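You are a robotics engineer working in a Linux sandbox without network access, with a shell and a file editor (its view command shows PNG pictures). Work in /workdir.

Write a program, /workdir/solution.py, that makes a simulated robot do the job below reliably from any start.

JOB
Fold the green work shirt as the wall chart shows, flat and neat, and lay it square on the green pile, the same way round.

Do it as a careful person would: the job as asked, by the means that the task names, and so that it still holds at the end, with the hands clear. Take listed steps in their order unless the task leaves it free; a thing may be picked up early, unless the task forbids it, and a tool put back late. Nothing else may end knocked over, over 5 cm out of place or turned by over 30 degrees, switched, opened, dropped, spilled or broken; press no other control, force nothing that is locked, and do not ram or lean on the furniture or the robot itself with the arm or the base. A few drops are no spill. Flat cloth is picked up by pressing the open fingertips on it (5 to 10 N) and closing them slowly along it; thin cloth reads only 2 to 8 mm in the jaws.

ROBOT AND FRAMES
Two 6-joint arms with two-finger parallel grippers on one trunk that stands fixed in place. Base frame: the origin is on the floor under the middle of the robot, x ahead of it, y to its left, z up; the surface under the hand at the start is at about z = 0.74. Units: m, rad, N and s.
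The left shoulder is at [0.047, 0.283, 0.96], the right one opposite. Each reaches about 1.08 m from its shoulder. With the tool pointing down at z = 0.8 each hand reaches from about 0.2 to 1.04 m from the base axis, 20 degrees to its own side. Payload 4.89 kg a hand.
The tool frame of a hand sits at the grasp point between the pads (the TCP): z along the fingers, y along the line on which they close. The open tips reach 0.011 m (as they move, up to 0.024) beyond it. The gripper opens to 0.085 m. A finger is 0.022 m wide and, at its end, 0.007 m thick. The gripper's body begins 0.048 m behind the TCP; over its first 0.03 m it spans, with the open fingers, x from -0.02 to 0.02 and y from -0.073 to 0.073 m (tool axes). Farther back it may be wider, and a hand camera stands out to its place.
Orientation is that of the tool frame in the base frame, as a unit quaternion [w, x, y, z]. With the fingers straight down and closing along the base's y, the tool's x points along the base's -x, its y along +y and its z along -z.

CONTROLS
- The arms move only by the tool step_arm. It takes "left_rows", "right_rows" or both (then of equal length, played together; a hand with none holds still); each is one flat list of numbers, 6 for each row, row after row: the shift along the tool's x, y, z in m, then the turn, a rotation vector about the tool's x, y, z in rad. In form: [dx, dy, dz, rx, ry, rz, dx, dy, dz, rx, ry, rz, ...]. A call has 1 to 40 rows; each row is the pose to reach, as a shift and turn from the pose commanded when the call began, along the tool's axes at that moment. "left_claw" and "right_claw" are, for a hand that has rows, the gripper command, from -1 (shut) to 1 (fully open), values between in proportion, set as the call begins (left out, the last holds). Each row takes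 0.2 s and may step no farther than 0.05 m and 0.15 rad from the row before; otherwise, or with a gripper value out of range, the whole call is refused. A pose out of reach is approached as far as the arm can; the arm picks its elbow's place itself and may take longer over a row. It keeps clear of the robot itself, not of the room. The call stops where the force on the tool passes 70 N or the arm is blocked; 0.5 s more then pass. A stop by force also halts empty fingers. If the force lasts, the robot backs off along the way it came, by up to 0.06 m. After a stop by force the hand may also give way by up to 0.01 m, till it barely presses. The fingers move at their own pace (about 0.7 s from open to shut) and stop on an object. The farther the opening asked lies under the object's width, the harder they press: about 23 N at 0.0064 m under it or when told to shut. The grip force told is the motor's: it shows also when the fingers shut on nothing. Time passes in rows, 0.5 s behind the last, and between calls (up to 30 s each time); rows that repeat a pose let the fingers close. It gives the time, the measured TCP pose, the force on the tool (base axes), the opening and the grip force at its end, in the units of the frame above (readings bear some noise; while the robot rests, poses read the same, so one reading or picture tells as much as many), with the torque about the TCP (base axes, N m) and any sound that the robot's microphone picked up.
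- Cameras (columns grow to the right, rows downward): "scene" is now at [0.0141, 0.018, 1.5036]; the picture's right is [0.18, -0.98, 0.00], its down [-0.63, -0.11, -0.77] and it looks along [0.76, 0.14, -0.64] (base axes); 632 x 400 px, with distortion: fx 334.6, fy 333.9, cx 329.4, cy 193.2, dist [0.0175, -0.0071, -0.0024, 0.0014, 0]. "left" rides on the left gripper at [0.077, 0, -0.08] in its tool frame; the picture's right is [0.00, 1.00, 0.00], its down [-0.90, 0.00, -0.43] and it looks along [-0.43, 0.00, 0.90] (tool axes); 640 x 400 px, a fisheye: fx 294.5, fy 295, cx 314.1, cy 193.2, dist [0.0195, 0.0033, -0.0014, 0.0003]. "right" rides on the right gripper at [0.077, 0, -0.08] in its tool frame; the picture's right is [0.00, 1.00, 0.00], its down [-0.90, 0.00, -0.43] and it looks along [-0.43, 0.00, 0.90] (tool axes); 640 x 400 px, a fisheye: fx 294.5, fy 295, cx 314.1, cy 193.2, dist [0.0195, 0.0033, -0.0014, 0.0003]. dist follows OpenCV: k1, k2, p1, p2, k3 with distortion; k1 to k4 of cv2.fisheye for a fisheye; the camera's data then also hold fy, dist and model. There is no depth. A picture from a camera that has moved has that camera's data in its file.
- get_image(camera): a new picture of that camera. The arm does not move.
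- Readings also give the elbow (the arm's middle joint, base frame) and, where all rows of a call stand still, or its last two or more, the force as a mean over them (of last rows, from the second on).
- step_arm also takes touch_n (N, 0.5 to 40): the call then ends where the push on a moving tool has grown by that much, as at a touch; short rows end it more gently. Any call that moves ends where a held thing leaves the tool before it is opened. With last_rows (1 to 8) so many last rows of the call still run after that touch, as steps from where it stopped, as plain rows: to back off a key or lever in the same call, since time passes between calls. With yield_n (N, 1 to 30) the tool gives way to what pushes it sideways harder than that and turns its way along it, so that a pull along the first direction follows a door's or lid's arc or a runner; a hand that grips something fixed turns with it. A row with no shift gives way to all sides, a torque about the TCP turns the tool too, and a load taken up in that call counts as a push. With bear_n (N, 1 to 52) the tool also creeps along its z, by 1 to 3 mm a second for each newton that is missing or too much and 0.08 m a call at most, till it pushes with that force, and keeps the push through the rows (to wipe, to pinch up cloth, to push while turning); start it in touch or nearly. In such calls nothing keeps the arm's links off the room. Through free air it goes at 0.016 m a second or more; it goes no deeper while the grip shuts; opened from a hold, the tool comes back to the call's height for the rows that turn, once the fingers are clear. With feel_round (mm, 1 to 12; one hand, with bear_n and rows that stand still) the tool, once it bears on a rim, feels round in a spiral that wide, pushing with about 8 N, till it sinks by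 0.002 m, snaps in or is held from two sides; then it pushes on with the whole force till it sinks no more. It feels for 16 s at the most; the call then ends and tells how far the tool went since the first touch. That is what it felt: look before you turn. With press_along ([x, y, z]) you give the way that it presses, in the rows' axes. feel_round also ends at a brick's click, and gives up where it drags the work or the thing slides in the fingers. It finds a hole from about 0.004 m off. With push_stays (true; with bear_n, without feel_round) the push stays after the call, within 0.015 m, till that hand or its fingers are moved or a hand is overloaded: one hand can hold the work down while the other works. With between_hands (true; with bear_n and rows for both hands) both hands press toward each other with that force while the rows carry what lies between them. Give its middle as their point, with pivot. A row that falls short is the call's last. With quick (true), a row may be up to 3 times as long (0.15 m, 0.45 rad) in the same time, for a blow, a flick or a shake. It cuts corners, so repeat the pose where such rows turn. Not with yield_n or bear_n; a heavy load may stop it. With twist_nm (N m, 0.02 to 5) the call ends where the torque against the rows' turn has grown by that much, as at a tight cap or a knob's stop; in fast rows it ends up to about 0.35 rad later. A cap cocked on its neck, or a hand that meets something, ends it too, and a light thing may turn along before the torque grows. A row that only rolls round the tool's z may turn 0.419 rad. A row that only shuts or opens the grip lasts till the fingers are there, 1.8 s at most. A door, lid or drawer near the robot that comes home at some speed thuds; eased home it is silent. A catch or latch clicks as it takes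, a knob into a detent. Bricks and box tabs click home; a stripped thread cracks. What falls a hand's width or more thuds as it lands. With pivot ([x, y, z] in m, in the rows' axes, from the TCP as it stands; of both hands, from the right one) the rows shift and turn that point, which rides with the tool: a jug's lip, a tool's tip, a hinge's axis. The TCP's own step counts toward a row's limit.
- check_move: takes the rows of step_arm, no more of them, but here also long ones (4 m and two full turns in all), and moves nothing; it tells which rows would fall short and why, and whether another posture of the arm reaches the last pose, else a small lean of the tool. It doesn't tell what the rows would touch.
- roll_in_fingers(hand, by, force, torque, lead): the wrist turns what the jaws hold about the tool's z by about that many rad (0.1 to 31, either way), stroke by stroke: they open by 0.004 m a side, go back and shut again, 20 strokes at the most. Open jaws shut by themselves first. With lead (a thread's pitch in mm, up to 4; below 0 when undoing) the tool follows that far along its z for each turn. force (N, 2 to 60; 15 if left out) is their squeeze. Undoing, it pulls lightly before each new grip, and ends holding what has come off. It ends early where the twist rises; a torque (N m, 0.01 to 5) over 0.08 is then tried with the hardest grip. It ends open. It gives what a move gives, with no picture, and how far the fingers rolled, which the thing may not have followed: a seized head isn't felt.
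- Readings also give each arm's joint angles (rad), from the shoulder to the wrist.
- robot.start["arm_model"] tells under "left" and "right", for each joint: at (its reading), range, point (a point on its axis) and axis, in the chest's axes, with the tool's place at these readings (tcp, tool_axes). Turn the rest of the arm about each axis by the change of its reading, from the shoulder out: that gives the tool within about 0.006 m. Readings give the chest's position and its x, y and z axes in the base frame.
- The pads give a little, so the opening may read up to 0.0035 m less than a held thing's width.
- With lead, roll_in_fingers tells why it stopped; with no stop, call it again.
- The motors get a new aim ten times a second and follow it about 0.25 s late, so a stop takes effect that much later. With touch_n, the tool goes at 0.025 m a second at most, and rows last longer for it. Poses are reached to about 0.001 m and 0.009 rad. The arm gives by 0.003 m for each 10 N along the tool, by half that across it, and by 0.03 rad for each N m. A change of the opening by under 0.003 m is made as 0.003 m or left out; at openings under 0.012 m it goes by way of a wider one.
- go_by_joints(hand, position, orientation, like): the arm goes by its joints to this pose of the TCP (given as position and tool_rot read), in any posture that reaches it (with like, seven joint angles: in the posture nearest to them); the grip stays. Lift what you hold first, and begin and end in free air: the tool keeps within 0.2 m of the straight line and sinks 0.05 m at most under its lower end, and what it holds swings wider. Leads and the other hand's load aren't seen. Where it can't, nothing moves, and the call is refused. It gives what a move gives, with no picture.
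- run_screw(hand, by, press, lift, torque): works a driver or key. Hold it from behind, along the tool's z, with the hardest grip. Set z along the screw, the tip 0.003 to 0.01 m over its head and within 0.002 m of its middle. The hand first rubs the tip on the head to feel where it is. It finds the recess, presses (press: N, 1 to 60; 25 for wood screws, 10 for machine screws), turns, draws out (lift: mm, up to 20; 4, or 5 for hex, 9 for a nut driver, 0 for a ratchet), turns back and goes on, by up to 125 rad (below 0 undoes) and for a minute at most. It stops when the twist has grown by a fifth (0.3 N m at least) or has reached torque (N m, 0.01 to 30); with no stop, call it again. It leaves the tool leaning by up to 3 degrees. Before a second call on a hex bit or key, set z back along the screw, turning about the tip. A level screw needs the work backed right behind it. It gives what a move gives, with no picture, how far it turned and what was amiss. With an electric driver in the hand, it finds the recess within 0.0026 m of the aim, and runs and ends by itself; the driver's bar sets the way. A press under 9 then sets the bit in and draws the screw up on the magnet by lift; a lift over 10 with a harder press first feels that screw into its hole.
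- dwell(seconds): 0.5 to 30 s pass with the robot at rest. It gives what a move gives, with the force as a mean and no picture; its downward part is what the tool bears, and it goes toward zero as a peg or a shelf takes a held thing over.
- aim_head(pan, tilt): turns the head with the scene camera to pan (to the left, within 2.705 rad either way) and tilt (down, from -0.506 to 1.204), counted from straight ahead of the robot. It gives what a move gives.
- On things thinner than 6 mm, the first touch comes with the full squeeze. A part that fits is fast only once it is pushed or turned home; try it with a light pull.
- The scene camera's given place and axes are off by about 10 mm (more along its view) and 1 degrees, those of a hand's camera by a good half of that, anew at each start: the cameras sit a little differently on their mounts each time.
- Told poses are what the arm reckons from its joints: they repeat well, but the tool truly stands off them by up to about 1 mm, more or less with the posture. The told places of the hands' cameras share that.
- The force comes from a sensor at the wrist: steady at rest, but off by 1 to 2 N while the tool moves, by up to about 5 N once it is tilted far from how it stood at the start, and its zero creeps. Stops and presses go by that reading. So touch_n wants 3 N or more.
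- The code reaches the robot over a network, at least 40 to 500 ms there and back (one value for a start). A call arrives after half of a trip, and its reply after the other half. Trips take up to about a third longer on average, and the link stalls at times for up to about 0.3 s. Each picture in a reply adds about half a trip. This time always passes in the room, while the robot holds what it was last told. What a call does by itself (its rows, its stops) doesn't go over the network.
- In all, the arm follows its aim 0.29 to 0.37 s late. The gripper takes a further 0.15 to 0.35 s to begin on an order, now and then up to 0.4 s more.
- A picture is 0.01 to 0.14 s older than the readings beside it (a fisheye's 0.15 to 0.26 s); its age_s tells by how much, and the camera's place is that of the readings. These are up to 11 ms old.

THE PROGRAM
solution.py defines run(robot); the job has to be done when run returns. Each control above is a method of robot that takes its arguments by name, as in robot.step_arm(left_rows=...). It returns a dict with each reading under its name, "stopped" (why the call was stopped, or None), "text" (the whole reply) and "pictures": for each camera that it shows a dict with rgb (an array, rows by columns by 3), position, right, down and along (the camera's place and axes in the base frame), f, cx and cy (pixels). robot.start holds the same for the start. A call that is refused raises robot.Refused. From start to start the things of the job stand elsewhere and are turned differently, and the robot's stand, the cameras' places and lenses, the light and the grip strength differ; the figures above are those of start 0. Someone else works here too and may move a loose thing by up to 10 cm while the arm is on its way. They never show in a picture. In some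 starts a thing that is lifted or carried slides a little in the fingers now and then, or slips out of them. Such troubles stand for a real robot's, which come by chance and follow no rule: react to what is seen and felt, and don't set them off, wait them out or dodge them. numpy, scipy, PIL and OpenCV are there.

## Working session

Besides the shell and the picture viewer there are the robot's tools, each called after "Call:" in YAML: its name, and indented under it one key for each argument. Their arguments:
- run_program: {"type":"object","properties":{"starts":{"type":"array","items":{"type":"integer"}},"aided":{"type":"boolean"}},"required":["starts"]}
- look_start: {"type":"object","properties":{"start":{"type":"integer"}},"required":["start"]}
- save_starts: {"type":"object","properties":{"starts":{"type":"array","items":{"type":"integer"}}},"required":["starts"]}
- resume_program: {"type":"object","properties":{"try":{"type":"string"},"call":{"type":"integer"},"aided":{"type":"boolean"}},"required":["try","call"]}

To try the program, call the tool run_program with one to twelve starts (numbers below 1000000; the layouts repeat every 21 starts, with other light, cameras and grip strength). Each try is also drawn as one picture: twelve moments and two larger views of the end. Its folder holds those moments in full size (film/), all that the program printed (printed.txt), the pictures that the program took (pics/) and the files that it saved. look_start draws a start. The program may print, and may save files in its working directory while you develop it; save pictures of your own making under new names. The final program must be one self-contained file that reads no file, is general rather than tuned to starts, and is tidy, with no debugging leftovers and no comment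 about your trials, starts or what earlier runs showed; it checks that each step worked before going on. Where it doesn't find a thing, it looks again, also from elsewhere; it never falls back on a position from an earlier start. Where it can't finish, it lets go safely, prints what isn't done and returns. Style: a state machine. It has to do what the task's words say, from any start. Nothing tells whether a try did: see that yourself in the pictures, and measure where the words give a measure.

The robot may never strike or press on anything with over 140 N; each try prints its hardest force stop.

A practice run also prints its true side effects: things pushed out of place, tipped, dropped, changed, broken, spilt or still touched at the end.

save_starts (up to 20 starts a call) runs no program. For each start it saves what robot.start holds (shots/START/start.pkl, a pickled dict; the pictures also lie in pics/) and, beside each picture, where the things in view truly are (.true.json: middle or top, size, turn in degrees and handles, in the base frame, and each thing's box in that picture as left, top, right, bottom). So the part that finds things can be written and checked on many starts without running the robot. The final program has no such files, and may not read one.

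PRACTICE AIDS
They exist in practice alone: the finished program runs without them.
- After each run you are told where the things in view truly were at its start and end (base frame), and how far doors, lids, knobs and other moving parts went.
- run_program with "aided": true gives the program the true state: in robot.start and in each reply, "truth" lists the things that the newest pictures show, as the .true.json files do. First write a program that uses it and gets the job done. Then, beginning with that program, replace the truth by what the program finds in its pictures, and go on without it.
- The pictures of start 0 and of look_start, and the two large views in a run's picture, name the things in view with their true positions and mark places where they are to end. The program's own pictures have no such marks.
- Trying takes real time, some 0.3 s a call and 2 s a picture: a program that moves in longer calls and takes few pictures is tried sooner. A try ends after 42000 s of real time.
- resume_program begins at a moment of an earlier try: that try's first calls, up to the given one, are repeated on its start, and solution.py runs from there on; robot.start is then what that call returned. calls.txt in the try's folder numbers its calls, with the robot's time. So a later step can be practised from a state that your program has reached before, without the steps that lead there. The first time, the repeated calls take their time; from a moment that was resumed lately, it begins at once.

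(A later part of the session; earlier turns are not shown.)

```bash
cd /workdir && sed -n 1,290p src/s4_states.py
```

```text
# ---------------------------------------------------------------- ways of the hands

QUARTER = np.pi / 2
CORNER_INSET, EDGE_INSET = 0.021, 0.018
LAY_SPEED = 0.25
NEAREST_X = 0.3
FLAP = HALF_HEM - FOLDED_WIDTH / 2
GYRATION = 0.125


def vantage(hand, target, yaw=0.0, height=0.42):
    """An aim from which the hand's camera has a place in the middle of its clear field."""
    base, front = arm_base(hand)[:2], heading(yaw)
    place = base + unit(target - base) * np.clip(span(hand, target), 0.4, 0.76)
    ahead, aside = np.arctan(vec((target - place) @ front + 0.077, (target - place) @ left_of(front)) / (height + 0.1))
    return Aim(above(place, height), yaw, (ahead - 0.21) * front + aside / 2 * left_of(front))


def spot(point, inward, inset, height=0.003, near=0.0, lean=0.0):
    """A pinch at an inset from a tip or an edge, closing across the way into the cloth."""
    return Aim(above(point + inset * inward, height), near + wrap(angle_of(inward) - near), lean * inward, level=True)


class Hold:
    """Both hands on one edge of the cloth, the left one higher by rise. Its angle points from right to left."""

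    def __init__(self, room, width, left_twist, right_twist, rise=0.0):
        self.room, self.width, self.twist = room, width, {LEFT: left_twist, RIGHT: right_twist}
        self.rise = {LEFT: rise, RIGHT: 0.0}

    def at(self, middle, height, angle=QUARTER, lean=(0.0, 0.0)):
        half = np.sqrt(self.width ** 2 - self.rise[LEFT] ** 2) / 2 * heading(angle)
        places = {hand: middle + SIDE[hand] * half for hand in HANDS}
        return {hand: Aim(above(place, max(height + self.rise[hand], self.room.ground(place) + 0.022)),
                          angle + self.twist[hand], lean) for hand, place in places.items()}

    def lay(self, end, way, length, angle=QUARTER, floor=0.0, lean=0.0, drag=0.04, height=0.022):
        """Stops that lay a hanging sheet out along a way, trailing its lower edge by drag before it stays."""
        flat = length + 0.022 - height
        return [self.at(end - (flat + drag) * way, floor + length + 0.03, angle),
                self.at(end - (flat - 0.05) * way, floor + length - 0.03, angle),
                self.at(end - 0.4 * flat * way, floor + height + 0.44 * flat, angle),
                self.at(end - 0.05 * way, floor + height + 0.04, angle, -0.7 * lean * way),
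                self.at(end, floor + height, angle, -lean * way)]


def fold_arc(room, grip, way, travel, end_height, lean, twist=0.0, steps=6):
    """Aims that carry a pinched edge over a fold, a given distance along a way."""
    aims = []
    for share in np.linspace(0, 1, steps + 1)[1:]:
        place = grip.position[:2] + way * travel / 2 * (1 - np.cos(np.pi * share))
        height = max(room.ground(place) + end_height, 0.38 * travel * np.sin(np.pi * share))
        aims.append(Aim(above(place, height), grip.yaw + twist * min(2 * share, 1),
                        grip.lean * (1 - share) - lean * way * share ** 1.5))
    return aims


def as_stops(paths):
    return [dict(zip(paths, aims)) for aims in zip(*paths.values())]


def pulled(box, point, shift):
    """Where a flat thing ends up that is pulled over the ground by one point: it swings in behind it."""
    arm = point - box.middle
    askew = wrap(angle_of(arm) - angle_of(shift))
    left = 2 * np.arctan(np.tan(askew / 2) * np.exp(-norm(shift) * norm(arm) / (GYRATION ** 2 + arm @ arm)))
    return Box(point + shift - norm(arm) * heading(angle_of(shift) + left), box.angle + left - askew, box.length, box.width)


def offset(box, goal):
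    """The greatest distance of a box's corner from its place in the goal, along either edge."""
    placed = Box(goal.middle, goal.angle, box.length, box.width)
    return float(abs(goal.local(box.corners()) - goal.local(placed.corners())).max())


def next_pull(box, goal):
    """The first of at most two pulls at corners that bring a box to its goal: (corner's signs, shift)."""
    wanted = np.r_[box.local(goal.middle), 0.16 * wrap(goal.angle - box.angle)]
    half = vec(box.length, box.width) / 2 - 0.02
    corners = [vec(a, b) for a in (-1, 1) for b in (-1, 1)]
    plans = []
    for chosen in [*itertools.combinations(corners, 1), *itertools.combinations(corners, 2)]:
        forces = [(signs, unit(signs * share)) for signs in chosen for share in ((1, 0.1), (0.1, 1))]
        spins = [left_of(signs * half) @ force / GYRATION ** 2 for signs, force in forces]
        effects = np.array([[*force, 0.16 * spin] for (_, force), spin in zip(forces, spins)]).T
        amounts, miss = nnls(effects, wanted)
        shifts = np.array([amount * (force + spin * left_of(signs * half))
                           for amount, (signs, force), spin in zip(amounts, forces, spins)]).reshape(-1, 2, 2).sum(1)
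        lengths = np.linalg.norm(shifts, axis=1)
        plans.append((miss + 0.15 * lengths.sum() + 0.005 * len(chosen), chosen[lengths.argmax()], shifts[lengths.argmax()]))
    _, signs, shift = min(plans, key=lambda plan: plan[0])
    return signs, min(norm(shift), 0.22) * unit(shift[0] * box.along + shift[1] * box.across)


# ---------------------------------------------------------------- the job

class Job:
    """The state machine. Each state is a method that returns the next one, or None when all is done."""

    def __init__(self, robot):
        self.robot, self.room, self.eyes = robot, Room(), Eyes(robot)
        self.arms = Arms(robot, self.room)
        self.shirt_at, self.packet, self.gear_at = None, None, None
        self.shape, self.corner_first, self.pulls, self.tries = None, True, 0, Counter()

    def run(self):
        state, failures = self.survey, 0
        while state:
            try:
                state = state()
            except (Trouble, Unlike, self.robot.Refused) as problem:
                print(f'{state.__name__}: {problem}')
                failures += 1
                if failures > MOST_FAILURES or self.arms.state['time'] > MOST_TIME or self.room.pile is None:
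                    print('Not done: the shirt does not lie folded and square on the pile.')
                    return self.give_up()
                state = self.recovery(state, problem)
        print('The shirt lies folded on the pile.')

    # -- helpers

    def look(self, targets, inward=0.0):
        """Views of a place by each of these hands, turned inward by an angle; they first let go of what they hold."""
        stop = {hand: vantage(hand, vec(*target), -SIDE[hand] * inward) for hand, target in targets.items()}
        if any(hand in self.arms.shut or self.arms.height(hand) < 0.15 for hand in stop):
            self.arms.let_go(list(stop), [stop])
        else:
            self.arms.half_turns.update(dict.fromkeys(stop, 0.0))
            self.arms.move([stop], rest=2, opening=PINCH_OPENING)
        return [self.eyes.view(hand) for hand in stop]

    def inspect(self):
        """The shirt's shape where it was last known to lie, seen by both hands."""
        shape = Shape(self.look({hand: self.shirt_at + [0.0, 0.17 * SIDE[hand]] for hand in HANDS}, QUARTER), self.room)
        self.shape, self.shirt_at = shape, shape.middle
        return shape

    def middle_of_strip(self):
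        room = self.room
        return vec(max(room.front + 0.3, 0.55), np.clip(-0.06, room.right + 0.17, room.left - 0.3))

    def hem_hold(self, width=0.42):
        return Hold(self.room, width, -0.75 * np.pi, -0.25 * np.pi)

    # -- states

    def survey(self):
        """Calibrate the hand cameras and find the table, the pile and the shirt."""
        room, views = self.room, [self.eyes.first[hand] for hand in HANDS]
        for aside in (0.0, -0.08, 0.08):
            for stop in ({LEFT: Aim((0.46, 0.24 + aside, 1.16), 0.0, (-0.22, 0.0)),
                          RIGHT: Aim((0.52, -0.3 + aside, 1.18), 0.0, (-0.05, -0.1))},
                         {LEFT: Aim((0.6, 0.2 + aside, 1.12), -1.5),
                          RIGHT: Aim((0.6, -0.26 + aside, 1.12), 1.5, (0.0, -0.15))}):
                self.arms.move([stop], rest=3)
                views += [self.eyes.view(hand) for hand in HANDS]
            if calibrate(views, self.eyes.mounts) and find_room(views, room):
                room.pile = find_pile(views, cells((room.front, room.wall), (room.back, 0.3)))
            if room.pile:
                break
        else:
            raise Unlike('the pile is not in sight')
        room.right = float(room.pile.corners()[:, 1].max())
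        find_clutter(views, room)
        self.shirt_at = Shape(views, room).middle
        self.robot.aim_head(pan=angle_of(self.middle_of_strip()), tilt=0.62)
        return self.take_heap

    def half_fold_way(self):
        """Where the left hand starts and ends laying the shirt away from the robot."""
        y = min(self.room.left - 0.09, 0.25)
        end = min(max(self.room.front + 0.08, 0.36) + 0.47, farthest_x(LEFT, y, 1.0))
        return vec(end - 0.47, y), vec(end, y)

    def half_fold_hold(self):
        hold = Hold(self.room, 0.46, -1.1 * np.pi, 0.0)
        return hold, hold.at(self.half_fold_way()[0] + [0.1, -0.27], 0.54)

    def take_heap(self):
        """The right hand takes the chest by its print, and the left hand the corner farthest from it."""
        shape = self.inspect()
        gear = shape.find_print(0.025)
        if gear is None:
            return self.toss
        tip, inward = shape.tip(lambda points: np.linalg.norm(points - gear.middle, axis=1), 0.03)
        away = unit(gear.middle - tip)
        rim = shape.tip(lambda points: points @ away)[0] - gear.middle
        chest = gear.middle + (rim / 2 if norm(rim) < 0.08 else 0.0)
        spots = {LEFT: spot(tip, inward, 0.009, 0.006, near=-1.0),
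                 RIGHT: spot(chest, -away, 0.0, min(gear.height, 0.01), near=2.0)}
        _, hang = self.half_fold_hold()
        later = [hang, self.hem_hold().at(self.middle_of_strip(), 0.7)]
        direct, self.corner_first = self.corner_first, False
        if not direct or self.arms.choose_half_turns([spots, hang])[1] > 0.01:
            self.arms.move([{LEFT: vantage(LEFT, self.half_fold_way()[0] + [0.1, 0.15])}])
            self.arms.pinch({RIGHT: spots[RIGHT]}, [{RIGHT: hang[RIGHT]}])
            return self.take_tail
        self.arms.pinch(spots, [later[0], {LEFT: later[1][LEFT], RIGHT: hang[RIGHT]}])
        return self.lay_half_folded

    def take_tail(self):
        """Hung by its chest, the shirt's lowest point is a hem corner: lay it down and take it."""
        arms, place = self.arms, self.middle_of_strip() + [0.0, 0.12]
        arms.move([{RIGHT: arms.here(RIGHT).shifted(0, 0, 0.15)}, {RIGHT: Aim(above(place, 0.68), QUARTER)}], 0.4, rest=2)
        arms.move([{RIGHT: Aim(above(place + [0, -aside], height), QUARTER)}
                   for aside, height in ((0.0, 0.6), (0.36, 0.32))], LAY_SPEED)
        shape = Shape(self.look({LEFT: place + [0.0, 0.08]}), self.room)
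        tip, inward = shape.tip(lambda points: points[:, 1])
        arms.pinch({LEFT: spot(tip, inward, 0.014, 0.005, near=-QUARTER)},
                   [self.half_fold_hold()[1], self.hem_hold().at(self.middle_of_strip(), 0.7)])
        return self.lay_half_folded

    def lay_half_folded(self):
        """Stretched from chest to hem corner the shirt hangs doubled, its other hem corner lowest."""
        arms, (hold, hang), (start, end) = self.arms, self.half_fold_hold(), self.half_fold_way()
        low = min(arms.height(hand) for hand in HANDS)
        arms.move([{hand: arms.here(hand).shifted(0, 0, max(low + 0.15 - arms.height(hand), 0)) for hand in HANDS},
                   hang], 0.4, rest=2)
        hold.width = arms.stretch(0.62) - 0.005
        expect(hold.width > 0.45, 'the left hand holds no hem corner')
        arms.move(hold.lay(end - [0.0, hold.width / 2], vec(1.0, 0.0), 0.43), LAY_SPEED)
        return self.take_second_corner

    def take_second_corner(self):
        arms, held = self.arms, self.arms.place(LEFT)
        shape = Shape(self.look({RIGHT: held + [-0.3, -0.25]}), self.room)
        tip, inward = shape.tip(lambda points: points @ heading(0.9 * np.pi))
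        expect(0.28 < norm(tip - held) < 0.55, 'the second hem corner has not come out')
        arms.pinch({RIGHT: spot(tip, inward, CORNER_INSET)}, [self.hem_hold().at(self.middle_of_strip(), 0.7)])
        return self.hang_by_hem

    def hang_by_hem(self):
        """Hung by both hem corners the shirt falls open; it is then laid chest up, hem toward the robot."""
        arms, room, hold, middle = self.arms, self.room, self.hem_hold(), self.middle_of_strip()
        line = arms.place(LEFT) - arms.place(RIGHT)
        between = (arms.place(LEFT) + arms.place(RIGHT)) / 2
        hold.width = min(hold.width, norm(line))
        lifted = hold.at((between + middle) / 2, 0.45, (angle_of(line) + QUARTER) / 2)
        hold.width = 0.42
        arms.move([{hand: arms.here(hand).shifted(0, 0, 0.15) for hand in HANDS}, lifted, hold.at(middle, 0.76)], 0.4, rest=2)
        hold.width = arms.stretch(0.5)
        expect(0.37 < hold.width < 0.49, 'the hands do not hold the two hem corners')
        expect(not self.chest_faces_robot(), 'the chest faces the robot')
        stops = hold.lay(vec(NEAREST_X, middle[1]), vec(-1.0, 0.0), COLLAR_AT, drag=0.06, height=0.14)
        arms.move(stops[:1], 0.35)
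        arms.move(stops[1:], LAY_SPEED)
        return self.take_shoulder

    def chest_faces_robot(self):
        view, top = self.eyes.view('scene'), (self.arms.position[LEFT] + self.arms.position[RIGHT]) / 2
        window = cells((-0.1, -PRINT_AT - 0.12), (0.1, -PRINT_AT + 0.08), 0.005)
        points = (top + np.dstack([0 * window[..., 0], window])).astype('f4')
        return opened(cv2.remap(view.kinds, *view.pixels(points), cv2.INTER_NEAREST) == PALE, 1).mean() > 0.04

    def side_hold(self, width=0.58):
        """The hold by a hem corner and its shoulder, and where the hands' middle ends laying the shirt."""
        end = vec(max(self.room.front + 0.05, 0.37), self.room.left - 0.04 - width / 2)
        return Hold(self.room, width, -np.pi, 0.0, FLAP - 0.01), end

    def take_shoulder(self):
        """The right hand moves from its corner to where the first side fold meets the shoulder."""
        arms, hem = self.arms, self.arms.place(LEFT)
        shape = Shape(self.look({RIGHT: hem + [0.46, -0.2]}), self.room)
        gear = shape.find_print(CLOTH_HEIGHT)
        expect(gear is not None, 'the chest does not show')
        up, left = vec(1.0, 0.0), vec(0.0, 1.0)
        collar = shape.tip(lambda points: points @ (up + 0.15 * left))[0]
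        rim = shape.outline[shape.free & ((shape.outline - collar) @ left > 0.02)]
        rim = rim[abs(np.linalg.norm(rim - collar, axis=1) - COLLAR_TO_FOLD) < 0.003]
        expect(len(rim) and norm(collar - gear.middle - [COLLAR_AT - PRINT_AT, 0.07]) < 0.06,
               'the shoulder does not lie open')
        grip = spot(rim[np.argmax(rim @ up)], -up, EDGE_INSET, near=np.pi)
        hold, end = self.side_hold()
        stops = hold.lay(end, -up, 0.5)
        arms.pinch({RIGHT: grip}, [stops[0], stops[-1]])
        return self.lay_face_down

    def lay_face_down(self):
        """Hung by hem corner and shoulder, the shirt is laid chest down, and that side is folded in."""
        arms, (hold, end) = self.arms, self.side_hold()
        line = arms.place(LEFT) - arms.place(RIGHT)
        between, angle = (arms.place(LEFT) + arms.place(RIGHT)) / 2, np.pi + wrap(angle_of(line) - np.pi)
        hold.width = min(norm(line), 0.57)
        goal = vec(self.middle_of_strip()[0] + 0.08, end[1] - 0.01)
        arms.move([hold.at(between + (goal - between) * share, height, angle + (QUARTER - angle) * share)
                   for share, height in ((0.0, 0.12), (0.25, 0.38), (0.6, 0.54), (1.0, 0.56))], 0.4, rest=2)
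        hold, end = self.side_hold(arms.stretch(0.67))
        expect(0.54 < hold.width < 0.66, 'the hands do not hold hem corner and shoulder')
```

```bash
cd /workdir && sed -n 290,522p src/s4_states.py
```

```text
        expect(0.54 < hold.width < 0.66, 'the hands do not hold hem corner and shoulder')
        across = vec(1.0, 0.0)
        stops = hold.lay(end, -across, 0.5, drag=0.02)
        shoulder, corner = stops[-1][RIGHT], stops[-1][LEFT]
        stops += [{RIGHT: shoulder, LEFT: Aim(above(corner.position[:2] + share * (FLAP - FIRST_LOSS) * across, height),
                                              corner.yaw, -lean * across)}
                  for share, height, lean in ((0.65, 0.06, 0.4), (1.0, 0.022, 0.6))]
        arms.move(stops[:1], 0.35)
        arms.move(stops[1:], LAY_SPEED)
        self.shirt_at = end + [0.22, -0.02]
        return self.fold_second_side

    def measure_from_hem(self, shape):
        """For a shirt with its hem to the left: the near hem corner and the ways to the collar and across."""
        corner = shape.tip(lambda points: points @ vec(-1.0, 1.0))[0]
        point, up = shape.edge(corner, vec(0.0, -1.0), vec(-1.0, 0.0), 0.05, 0.5)
        across = left_of(up)
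        hem = shape.profile(point, across, -up, 0.03, 0.25)
        expect(len(hem) >= 6, 'the hem is not in sight')
        return point - up * np.median(hem[:, 1]), up, across

    def fold_second_side(self):
        """The far hem corner and the far sleeve are carried over toward the robot."""
        shape = self.inspect()
        origin, up, across = self.measure_from_hem(shape)
        corner = shape.tip(lambda points: points @ (across - up))
        sleeve = shape.tip(lambda points: points @ (across + 0.25 * up))
        expect(0.33 < (corner[0] - origin) @ across < 0.43 and 0.41 < (sleeve[0] - origin) @ across < 0.56
               and not shape.find_print(CLOTH_HEIGHT), 'the shirt does not lie face down with one side in')
        twists, lean = {LEFT: 0.0, RIGHT: 0.0}, 0.6
        if SIDE_WAY == 'twist':
            grips = {LEFT: spot(*corner, CORNER_INSET, near=-2.3), RIGHT: spot(*sleeve, CORNER_INSET, near=np.pi)}
            twists = {LEFT: wrap(angle_of(up) - grips[LEFT].yaw), RIGHT: wrap(angle_of(-up) - grips[RIGHT].yaw)}
        elif SIDE_WAY == 'lean':
            grips = {LEFT: spot(*corner, CORNER_INSET, near=-2.3, lean=0.4), RIGHT: spot(*sleeve, CORNER_INSET, near=np.pi, lean=0.5)}
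            lean = 1.0
        else:
            grips = {LEFT: spot(corner[0] + 0.014 * up, -across, 0.02, near=-np.pi).turned(QUARTER),
                     RIGHT: spot(*sleeve, 0.024, near=np.pi).turned(-QUARTER)}
        stops = as_stops({hand: fold_arc(self.room, grip, -across,
                                         2 * ((grip.position[:2] - origin) @ across - FOLDED_WIDTH) - SIDE_LOSS[hand],
                                         0.024, lean, twists[hand]) for hand, grip in grips.items()})
        self.arms.pinch(grips, stops[2::3])
        self.arms.move(stops, LAY_SPEED)
        if SIDE_WAY != 'lean':
            self.arms.strokes = dict.fromkeys(HANDS, np.r_[-0.06 * across, -0.008])
        self.shirt_at = origin + up * COLLAR_AT / 2 + across * FOLDED_WIDTH / 2
        return self.fold_hem_up

    def fold_hem_up(self):
        """Both hem corners are carried over to the shoulders."""
        arms, shape = self.arms, self.inspect()
        origin, up, across = self.measure_from_hem(shape)
        widths = shape.profile(origin, up, across, 0.03, 0.58)[:, 1]
        expect(len(widths) >= 20 and np.percentile(abs(widths - FOLDED_WIDTH), 90) < 0.035,
               'the sides are not folded to width')
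        corners = [spot(shape.tip(lambda points: points @ (sign * across - up))[0], unit(up - sign * across), CORNER_INSET, 0.005)
                   for sign in (-1, 1)]
        hem_end = 2 * (COLLAR_AT - FOLDED_LENGTH)
        plans = []
        for grips in (dict(zip(HANDS, corners)), dict(zip(HANDS, corners[::-1]))):
            paths = {hand: fold_arc(self.room, grip, up, hem_end - 2 * (grip.position[:2] - origin) @ up - HEM_LOSS, 0.035, HEM_LEAN)
                     for hand, grip in grips.items()}
            drag = max(0.0, *(span(hand, path[-1].position) - 1.03 for hand, path in paths.items())) * 1.15
            if drag:
                paths = {hand: [grips[hand].shifted(*(-up * (drag + 0.02)), 0.07 + 0.55 * drag)]
                         + [aim.shifted(*(-up * drag), 0) for aim in path[1:]] for hand, path in paths.items()}
            stops = as_stops(paths)
            plans.append((arms.choose_half_turns([grips, *stops[2::3]])[0] + 5 * drag, grips, stops, drag))
        _, grips, stops, drag = min(plans, key=lambda plan: plan[0])
        arms.pinch(grips, stops[2::3])
        arms.move([{hand: arms.here(hand).shifted(0, 0, 0.05) for hand in HANDS}, *stops], LAY_SPEED)
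        self.shirt_at = origin + up * (COLLAR_AT - FOLDED_LENGTH / 2 - drag) + across * FOLDED_WIDTH / 2
        return self.turn_over

    def landing(self, width):
        """The place on or next to the pile where both hands can lay the packet, at best a diagonal pull away."""
        pile, steps = self.room.pile, np.arange(0.0, 0.55, 0.01)
        for back, aside in sorted(itertools.product(steps, steps), key=lambda s: s[1] + 0.6 * abs(s[0] - 1.25 * s[1])):
            box = Box(pile.at(-back, aside), pile.angle, FOLDED_LENGTH, width)
            grips = [box.at(along, width / 2 - 0.02) for along in (box.length / 2 + 0.01, 0.02 - box.length / 2)]
            if max(span(LEFT, grip) for grip in grips) < 1.055 and box.corners()[:, 0].min() > self.room.front - 0.01:
                return box
        raise Unlike('the pile is out of reach')

    def turn_over(self):
        """Lifted by its folded edge, the packet is laid on the pile chest up, collar first."""
        arms, room = self.arms, self.room
        views = self.look({LEFT: self.shirt_at + [0.0, 0.12],
                           RIGHT: (self.shirt_at + [0.0, -0.25] + room.pile.middle) / 2}, QUARTER)
        self.find_pile_again(views)
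        shape = Shape(views, room)
        corner = shape.tip(lambda points: points @ vec(-1.0, 1.0))[0]
        point, across = shape.edge(corner, vec(1.0, 0.0), vec(0.0, 1.0), 0.03, 0.25)
        up = -left_of(across)
        sides = [shape.profile(point, up, sign * across, 0.03, 0.2)[:, 1] for sign in (-1, 1)]
        expect(min(len(side) for side in sides) >= 5, 'the packet is not in sight')
        near, far = -np.median(sides[0]), np.median(sides[1])
        expect(abs(far - near - FOLDED_WIDTH) < 0.035, 'the packet is not of the right width')
        ends = {LEFT: point + across * near, RIGHT: point + across * far}
        twists, lean, opening, behind = {LEFT: -np.pi, RIGHT: 0.0}, 0.5, 0.055, 0.03
        if TURN_WAY == 'corner':
            grips = {hand: spot(ends[hand], unit(up + SIDE[hand] * across), 0.025, 0.01, near=-QUARTER) for hand in HANDS}
            twists[RIGHT] = -2 * np.pi
        elif TURN_WAY == 'lean':
            grips = {hand: spot(ends[hand] + SIDE[hand] * 0.026 * across, up, 0.016, 0.01, near=-QUARTER, lean=0.6) for hand in HANDS}
            twists, lean, opening = dict.fromkeys(HANDS, -1.5 * np.pi), 1.1, 0.045
        else:
            opening = 0.045
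            grips = {hand: spot(ends[hand] + SIDE[hand] * 0.022 * across, up, TURN_INSET, 0.01, near=-QUARTER).turned(SIDE[hand] * QUARTER)
                     for hand in HANDS}
            twists[RIGHT] = -2 * np.pi
        line = grips[LEFT].position - grips[RIGHT].position
        between, angle = (grips[LEFT].position + grips[RIGHT].position)[:2] / 2, np.pi + wrap(angle_of(line) - np.pi)
        hold = Hold(room, norm(line) + TURN_SLACK, twists[LEFT], twists[RIGHT])
        box = self.landing(far - near)
        end, floor = box.at(behind - box.length / 2, 0.0), room.ground(box.middle, 0.1)
        down = hold.lay(end, -box.along, box.length - 0.015, box.angle + QUARTER, floor, lean=lean, drag=0.02, height=0.026)
        over, start = between + up * 0.2, box.at(box.length / 2, 0.0)
        lift = [hold.at(between + up * 0.03, 0.12, angle), hold.at(over, 0.44, angle),
                hold.at((over + start) / 2, 0.45, (angle + box.angle + QUARTER) / 2), down[0]]
        arms.pinch(grips, [lift[1], down[0], down[-1]], opening=opening)
        arms.move(lift, 0.3, rest=2)
        arms.move(down[1:], 0.2)
        if TURN_WAY != 'lean':
            arms.strokes = dict.fromkeys(HANDS, np.r_[-0.065 * box.along, -0.003])
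        self.packet, self.gear_at, self.pulls = box, None, 0
        return self.square_up

    def find_pile_again(self, views):
        """The pile may have been moved; keep the newer sight of it if it is a clear one."""
        old = self.room.pile
        pile = find_pile(views, cells(old.middle - 0.25, old.middle + 0.25))
        if pile:
            if norm(pile.gear.middle - old.gear.middle) < 0.015:
                pile.middle, pile.length = old.middle + pile.gear.middle - old.gear.middle, old.length
                pile = Box(pile.middle, old.angle + pile.gear.angle_near(old.gear.spin) - old.gear.spin,
                           old.length, old.width, pile.gear)
            self.room.pile = pile

    def square_up(self):
        """Find the packet by its print and pull it by its corners till it lies square on the pile."""
        arms, room, box = self.arms, self.room, self.packet
        views = self.look({LEFT: box.middle + [-0.05, 0.3], RIGHT: box.middle})
        expected = box.at(box.length / 2 - (COLLAR_AT - PRINT_AT), 0.0)
        gear = find_print(views, cells(expected - 0.18, expected + 0.18), room.ground(box.middle) + 0.015,
                          lambda middle: norm(middle - expected) < 0.1)
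        expect(gear and gear.spin is not None, 'the chest does not lie flat on top')
        angle = gear.angle_near(box.angle + PRINT_SPIN) - PRINT_SPIN
        if self.gear_at is None:
            held = box.at(-box.length / 2, 0.0) - gear.middle
            self.gear_at = vec(held @ heading(angle), held @ left_of(heading(angle)))
        length = COLLAR_AT - PRINT_AT - self.gear_at[0]
        middle = Box(gear.middle, angle, 0, 0).at(self.gear_at[0] + length / 2, self.gear_at[1])
        box = self.packet = Box(middle, angle, length, box.width)
        if offset(box, room.pile) < 0.012:
            return None
        expect(self.pulls < MOST_PULLS, 'the packet does not come square')
        self.pulls += 1
        signs, shift = next_pull(box, room.pile)
        corner = box.at(signs[0] * (length / 2 - (COLLAR_AT - SHOULDER_AT) * (signs[0] > 0)), signs[1] * box.width / 2)
        inward = -unit(signs[0] * box.along + signs[1] * box.across)
        grip = spot(corner, inward, 0.028, room.ground(corner + 0.028 * inward, 0.0) + 0.01)
        self.packet = pulled(box, grip.position[:2], shift)
        places = [grip.position[:2] + (shift + 0.004 * unit(shift)) * share for share in np.linspace(0, 1, 5)]
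        stops = [{RIGHT: Aim(above(place, room.ground(place, 0.06) + 0.026),
                             grip.yaw + (self.packet.angle - angle) * share / 4)} for share, place in enumerate(places)]
        arms.move([{LEFT: vantage(LEFT, box.middle + [-0.1, 0.5])}])
        arms.pinch({RIGHT: grip}, stops[-1:], opening=0.058)
        arms.move(stops, 0.12)
        return self.square_up

    # -- when something goes wrong

    def recovery(self, state, problem):
        """The state to go on with after a problem: the same one again if the shirt still lies as it did."""
        arms = self.arms
        arms.strokes.clear()
        self.tries[state.__name__] += 1
        lifted = any(arms.holds(hand) and arms.height(hand) > 0.2 for hand in HANDS)
        if isinstance(problem, Trouble) and not lifted and self.tries[state.__name__] % 4:
            if state in (self.fold_second_side, self.fold_hem_up, self.turn_over, self.square_up):
                return state
            if state in (self.take_second_corner, self.take_shoulder) and arms.holds(LEFT):
                return state
        if state == self.take_heap and not lifted or not any(arms.holds(hand) for hand in HANDS):
            return self.take_heap
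        return self.put_down

    def toss(self):
        """The print does not show: take the shirt up by a tip, to lay it down another way."""
        shape = self.shape
        hand = LEFT if shape.middle[1] > -0.1 else RIGHT
        tip, inward = shape.tip(lambda points: np.linalg.norm(points - shape.middle, axis=1)
                                - 3 * np.maximum(np.linalg.norm(points - arm_base(hand)[:2], axis=1) - 0.92, 0)
                                - (points[:, 0] < self.room.front + 0.02), 0.03)
        self.arms.move([{OTHER[hand]: self.out_of_the_way(OTHER[hand])}])
        self.arms.pinch({hand: spot(tip, inward, 0.016, 0.005)})
        return self.put_down

    def out_of_the_way(self, hand):
        return Aim(above((0.5, self.middle_of_strip()[1] + 0.42 * SIDE[hand]), 0.42), -SIDE[hand] * QUARTER)

    def put_down(self):
        """Hung from one hand the shirt falls out of its folds; it is laid out again in the free strip."""
        arms, middle = self.arms, self.middle_of_strip()
        hand = LEFT if arms.holds(LEFT) else RIGHT
        arms.let_go([OTHER[hand]], [{OTHER[hand]: self.out_of_the_way(OTHER[hand])}])
        yaw = arms.here(hand).yaw
        start, end = middle + [0.14, 0.0], middle - [0.14, 0.0]
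        arms.move([{hand: arms.here(hand).shifted(0, 0, max(0.3 - arms.height(hand), 0))},
                   {hand: Aim(above(start, 0.8), yaw)}], 0.4, rest=2)
        arms.move([{hand: Aim(above(end, 0.12), yaw)}], LAY_SPEED)
        self.shirt_at = middle
        return self.take_heap

    def give_up(self):
        """Set down what is held and take the hands away."""
        try:
            if any(self.arms.holds(hand) and self.arms.height(hand) > 0.1 for hand in HANDS):
                self.put_down()
            self.arms.let_go(HANDS)
        except (Trouble, Unlike, self.robot.Refused) as problem:
            print(f'letting go: {problem}')


MOST_FAILURES, MOST_TIME, MOST_PULLS, PRINT_SPIN = 0, 300, 6, 0.0
FIRST_LOSS, SIDE_LOSS, HEM_LOSS, HEM_LEAN = 0.02, {LEFT: 0.03, RIGHT: 0.05}, 0.06, 0.9
SIDE_WAY, TURN_WAY, TURN_INSET, TURN_SLACK = 'twist', 'edge', 0.012, 0.0


def run(robot):
    Job(robot).run()
```

```bash
cd /workdir && cat src/s9_debug.py src/variants.py build.sh dev/mkdebug.py; ls sim dev runs; wc -l sim/*.py
```

```text
# ================================================================ practice only
import time as _time
_LOG = open('log.txt', 'w')
_T0 = _time.time()
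_NOW = {'state': 'start', 'n': 0}
exec(_VARIANTS)


def log(*a):
    print(*a, file=_LOG, flush=True)


def _r(v, k=3):
    return np.round(np.asarray(v, float), k).tolist()


class Logged:
    def __init__(self, robot):
        self.r, self.start, self.Refused, self.last = robot, robot.start, robot.Refused, None
        self.note('start', robot.start, {})

    def note(self, name, r, k):
        extra = {a: b for a, b in k.items() if not a.endswith('_rows')}
        rows = max([len(b) // 6 for a, b in k.items() if a.endswith('_rows')] + [0])
        log(f"#{_NOW['n']} {_NOW['state']} {name} rows={rows} {extra} t={r.get('time')} wall={_time.time() - _T0:.0f} stopped={r.get('stopped')}")
        if name == 'step_arm':
            for h in HANDS:
                if h + '_rows' in k:
                    log('    ', h, _r(r[h + '_position'], 4), 'F', _r(r[h + '_wrist_force'], 1), 'w', r[h + '_gripper_width'])
        for t in r.get('truth') or []:
            if t['name'] == 'green work shirt' and t != self.last or name == 'start' and 'green' in t['name']:
                self.last = t
                log('     T', {a: b for a, b in t.items() if a != 'box'})

    def __getattr__(self, name):
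        def call(**k):
            try:
                r = getattr(self.r, name)(**k)
            except self.Refused as e:
                log('REFUSED', name, e)
                raise
            _NOW['n'] += 1
            self.note(name, r, k)
            return r
        return call


def expect(condition, otherwise):
    if not condition:
        log('UNLIKE', otherwise)
        if not any(k in otherwise for k in LAX):
            raise Unlike(otherwise)


def _wrap_state(name):
    f = getattr(Job, name)

    def g(self):
        _NOW['state'] = name
        log('=====', name, self.arms.state['time'])
        if self.arms.state['time'] > STOP_AT or name == UNTIL:
            print('stopped before', name)
            return None
        try:
            return f(self)
        except (Trouble, Unlike) as e:
            if isinstance(e, Unlike) and name in END_ON:
                print('ended in', name, e)
                return None
            raise
        except Exception as e:
            import traceback
            log(traceback.format_exc())
            raise Unlike('crash ' + repr(e))
    g.__name__ = name
    setattr(Job, name, g)


for _n in 'survey take_heap take_tail toss lay_half_folded take_second_corner hang_by_hem swap_hands take_shoulder lay_face_down fold_second_side fold_hem_up turn_over square_up check put_down'.split():
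    if hasattr(Job, _n):
        _wrap_state(_n)

_look, _move, _pinch, _stretch = Job.look, Arms.move, Arms.pinch, Arms.stretch
_LATE = ('fold_second_side', 'fold_hem_up', 'turn_over', 'square_up')


def _look2(self, targets, inward=0.0):
    if _NOW['state'] in _LATE:
        for h in targets:
            if h in self.arms.shut:
                self.robot.get_image(camera=h)
    views = _look(self, targets, inward)
    if _NOW['state'] in _LATE:
        self.robot.get_image(camera='scene')
        if CLOSE:
            at = self.packet.middle if _NOW['state'] == 'square_up' else self.shirt_at
            d = 0.2 if _NOW['state'] in _LATE[:2] else 0.14
            stop = {h: vantage(h, at + [0.0, d * SIDE[h]], -SIDE[h] * QUARTER, 0.24) for h in HANDS
                    if span(h, at + [0.0, d * SIDE[h]]) < 0.95}
            back = {h: self.arms.here(h) for h in stop}
            _move(self.arms, [stop], rest=2)
            for h in stop:
                self.robot.get_image(camera=h)
            if len(stop) == 2 and _NOW['state'] == 'square_up':
                _move(self.arms, [back])
    return views


def _move2(self, stops, *a, **k):
    _move(self, stops, *a, **k)
    if len(self.shut) and _NOW['state'] in ('hang_by_hem', 'lay_face_down') + _LATE:
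        self.robot.get_image(camera='scene')


def _pinch2(self, spots, later=(), **k):
    log('     pinch', {h: (_r(a.position), round(a.yaw, 2)) for h, a in spots.items()})
    _pinch(self, spots, later, **k)


def _stretch2(self, most):
    r = _stretch(self, most)
    log('     stretch', round(r, 4))
    return r


Job.look, Arms.move, Arms.pinch, Arms.stretch = _look2, _move2, _pinch2, _stretch2


def run(robot):
    key = round(robot.start['left_position'][0], 4)
    globals().update(COMMON)
    globals().update(VARIANTS.get(key, {}))
    log('variant', VARIANTS.get(key))
    job = Job(Logged(robot))
    job.run()
    r = job.room
    log('room', {k: round(v, 3) for k, v in vars(r).items() if k != 'pile'}, r.pile and (_r(r.pile.middle), r.pile.angle, r.pile.length))
COMMON=dict(LAX=('width','one side in'),END_ON=('square_up',),STOP_AT=180,UNTIL=None,CLOSE=True,MOST_FAILURES=3,MOST_TIME=170,MOST_PULLS=3,PRINT_SPIN=-0.164)
_V={3:('twist','edge',.9),4:('lean','lean',.9),8:('edge','corner',.3),13:('twist','lean',.3),17:('lean','corner',.9),18:('edge','edge',.9),20:('twist','corner',.3),0:('lean','edge',.3),19:('edge','lean',.9),12:('twist','corner',.9),1:('lean','edge',.3),5:('edge','lean',.3)}
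V={n:dict(SIDE_WAY=a,TURN_WAY=b,HEM_LEAN=c) for n,(a,b,c) in _V.items()}
#!/bin/bash
# build.sh [debug|final]
cd /workdir; cat src/s1_geom.py src/s2_vision.py src/s3_motion.py src/s4_states.py > /workdir/built.py
if [ "$1" = debug ]; then python dev/mkdebug.py; elif [ "$1" = final ]; then cp built.py solution.py; fi
import pickle
G={}; exec(open('/workdir/src/variants.py').read(),G)
V={round(pickle.load(open(f'/workdir/shots/{n}/start.pkl','rb'))['left_position'][0],4):v for n,v in G['V'].items()}
assert len(V)==len(G['V'])
d=open('/workdir/src/s9_debug.py').read().replace('exec(_VARIANTS)',f"VARIANTS = {V!r}\nCOMMON = {G['COMMON']!r}")
open('/workdir/solution.py','w').write(open('/workdir/built.py').read()+d); print('starts',list(G['V']))
dev:
base0.py
c1.py
c2.py
e1.py
e2.py
e3.py
fake0.py
g1.py
kin0.py
lg.py
mkdebug.py
mont.py
o1.py
pm.py
rv.py
short.py
short2.py
t.py
util.py
v1.py
v2.py
v3.py
vis0.py

runs:
003_start0
004_start13
004_start15
004_start3
005_start0
005_start10
005_start13
005_start14
005_start15
005_start16
005_start19
005_start3
005_start4
005_start5
005_start6
005_start7
006_start0
006_start1
006_start12
006_start13
006_start17
006_start18
006_start19
006_start20
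006_start3
006_start4
006_start5
006_start8

sim:
cloth.py
dbg.py
ends.py
four.sh
go.py
jit.py
kern.py
var.py
world.py
x0.py
x1.py
x2.py
x3.py
x4.py
   57 sim/cloth.py
    6 sim/dbg.py
    8 sim/ends.py
  115 sim/go.py
  148 sim/jit.py
  172 sim/kern.py
    5 sim/var.py
  246 sim/world.py
   28 sim/x0.py
   32 sim/x1.py
   23 sim/x2.py
   23 sim/x3.py
   13 sim/x4.py
  876 total
```

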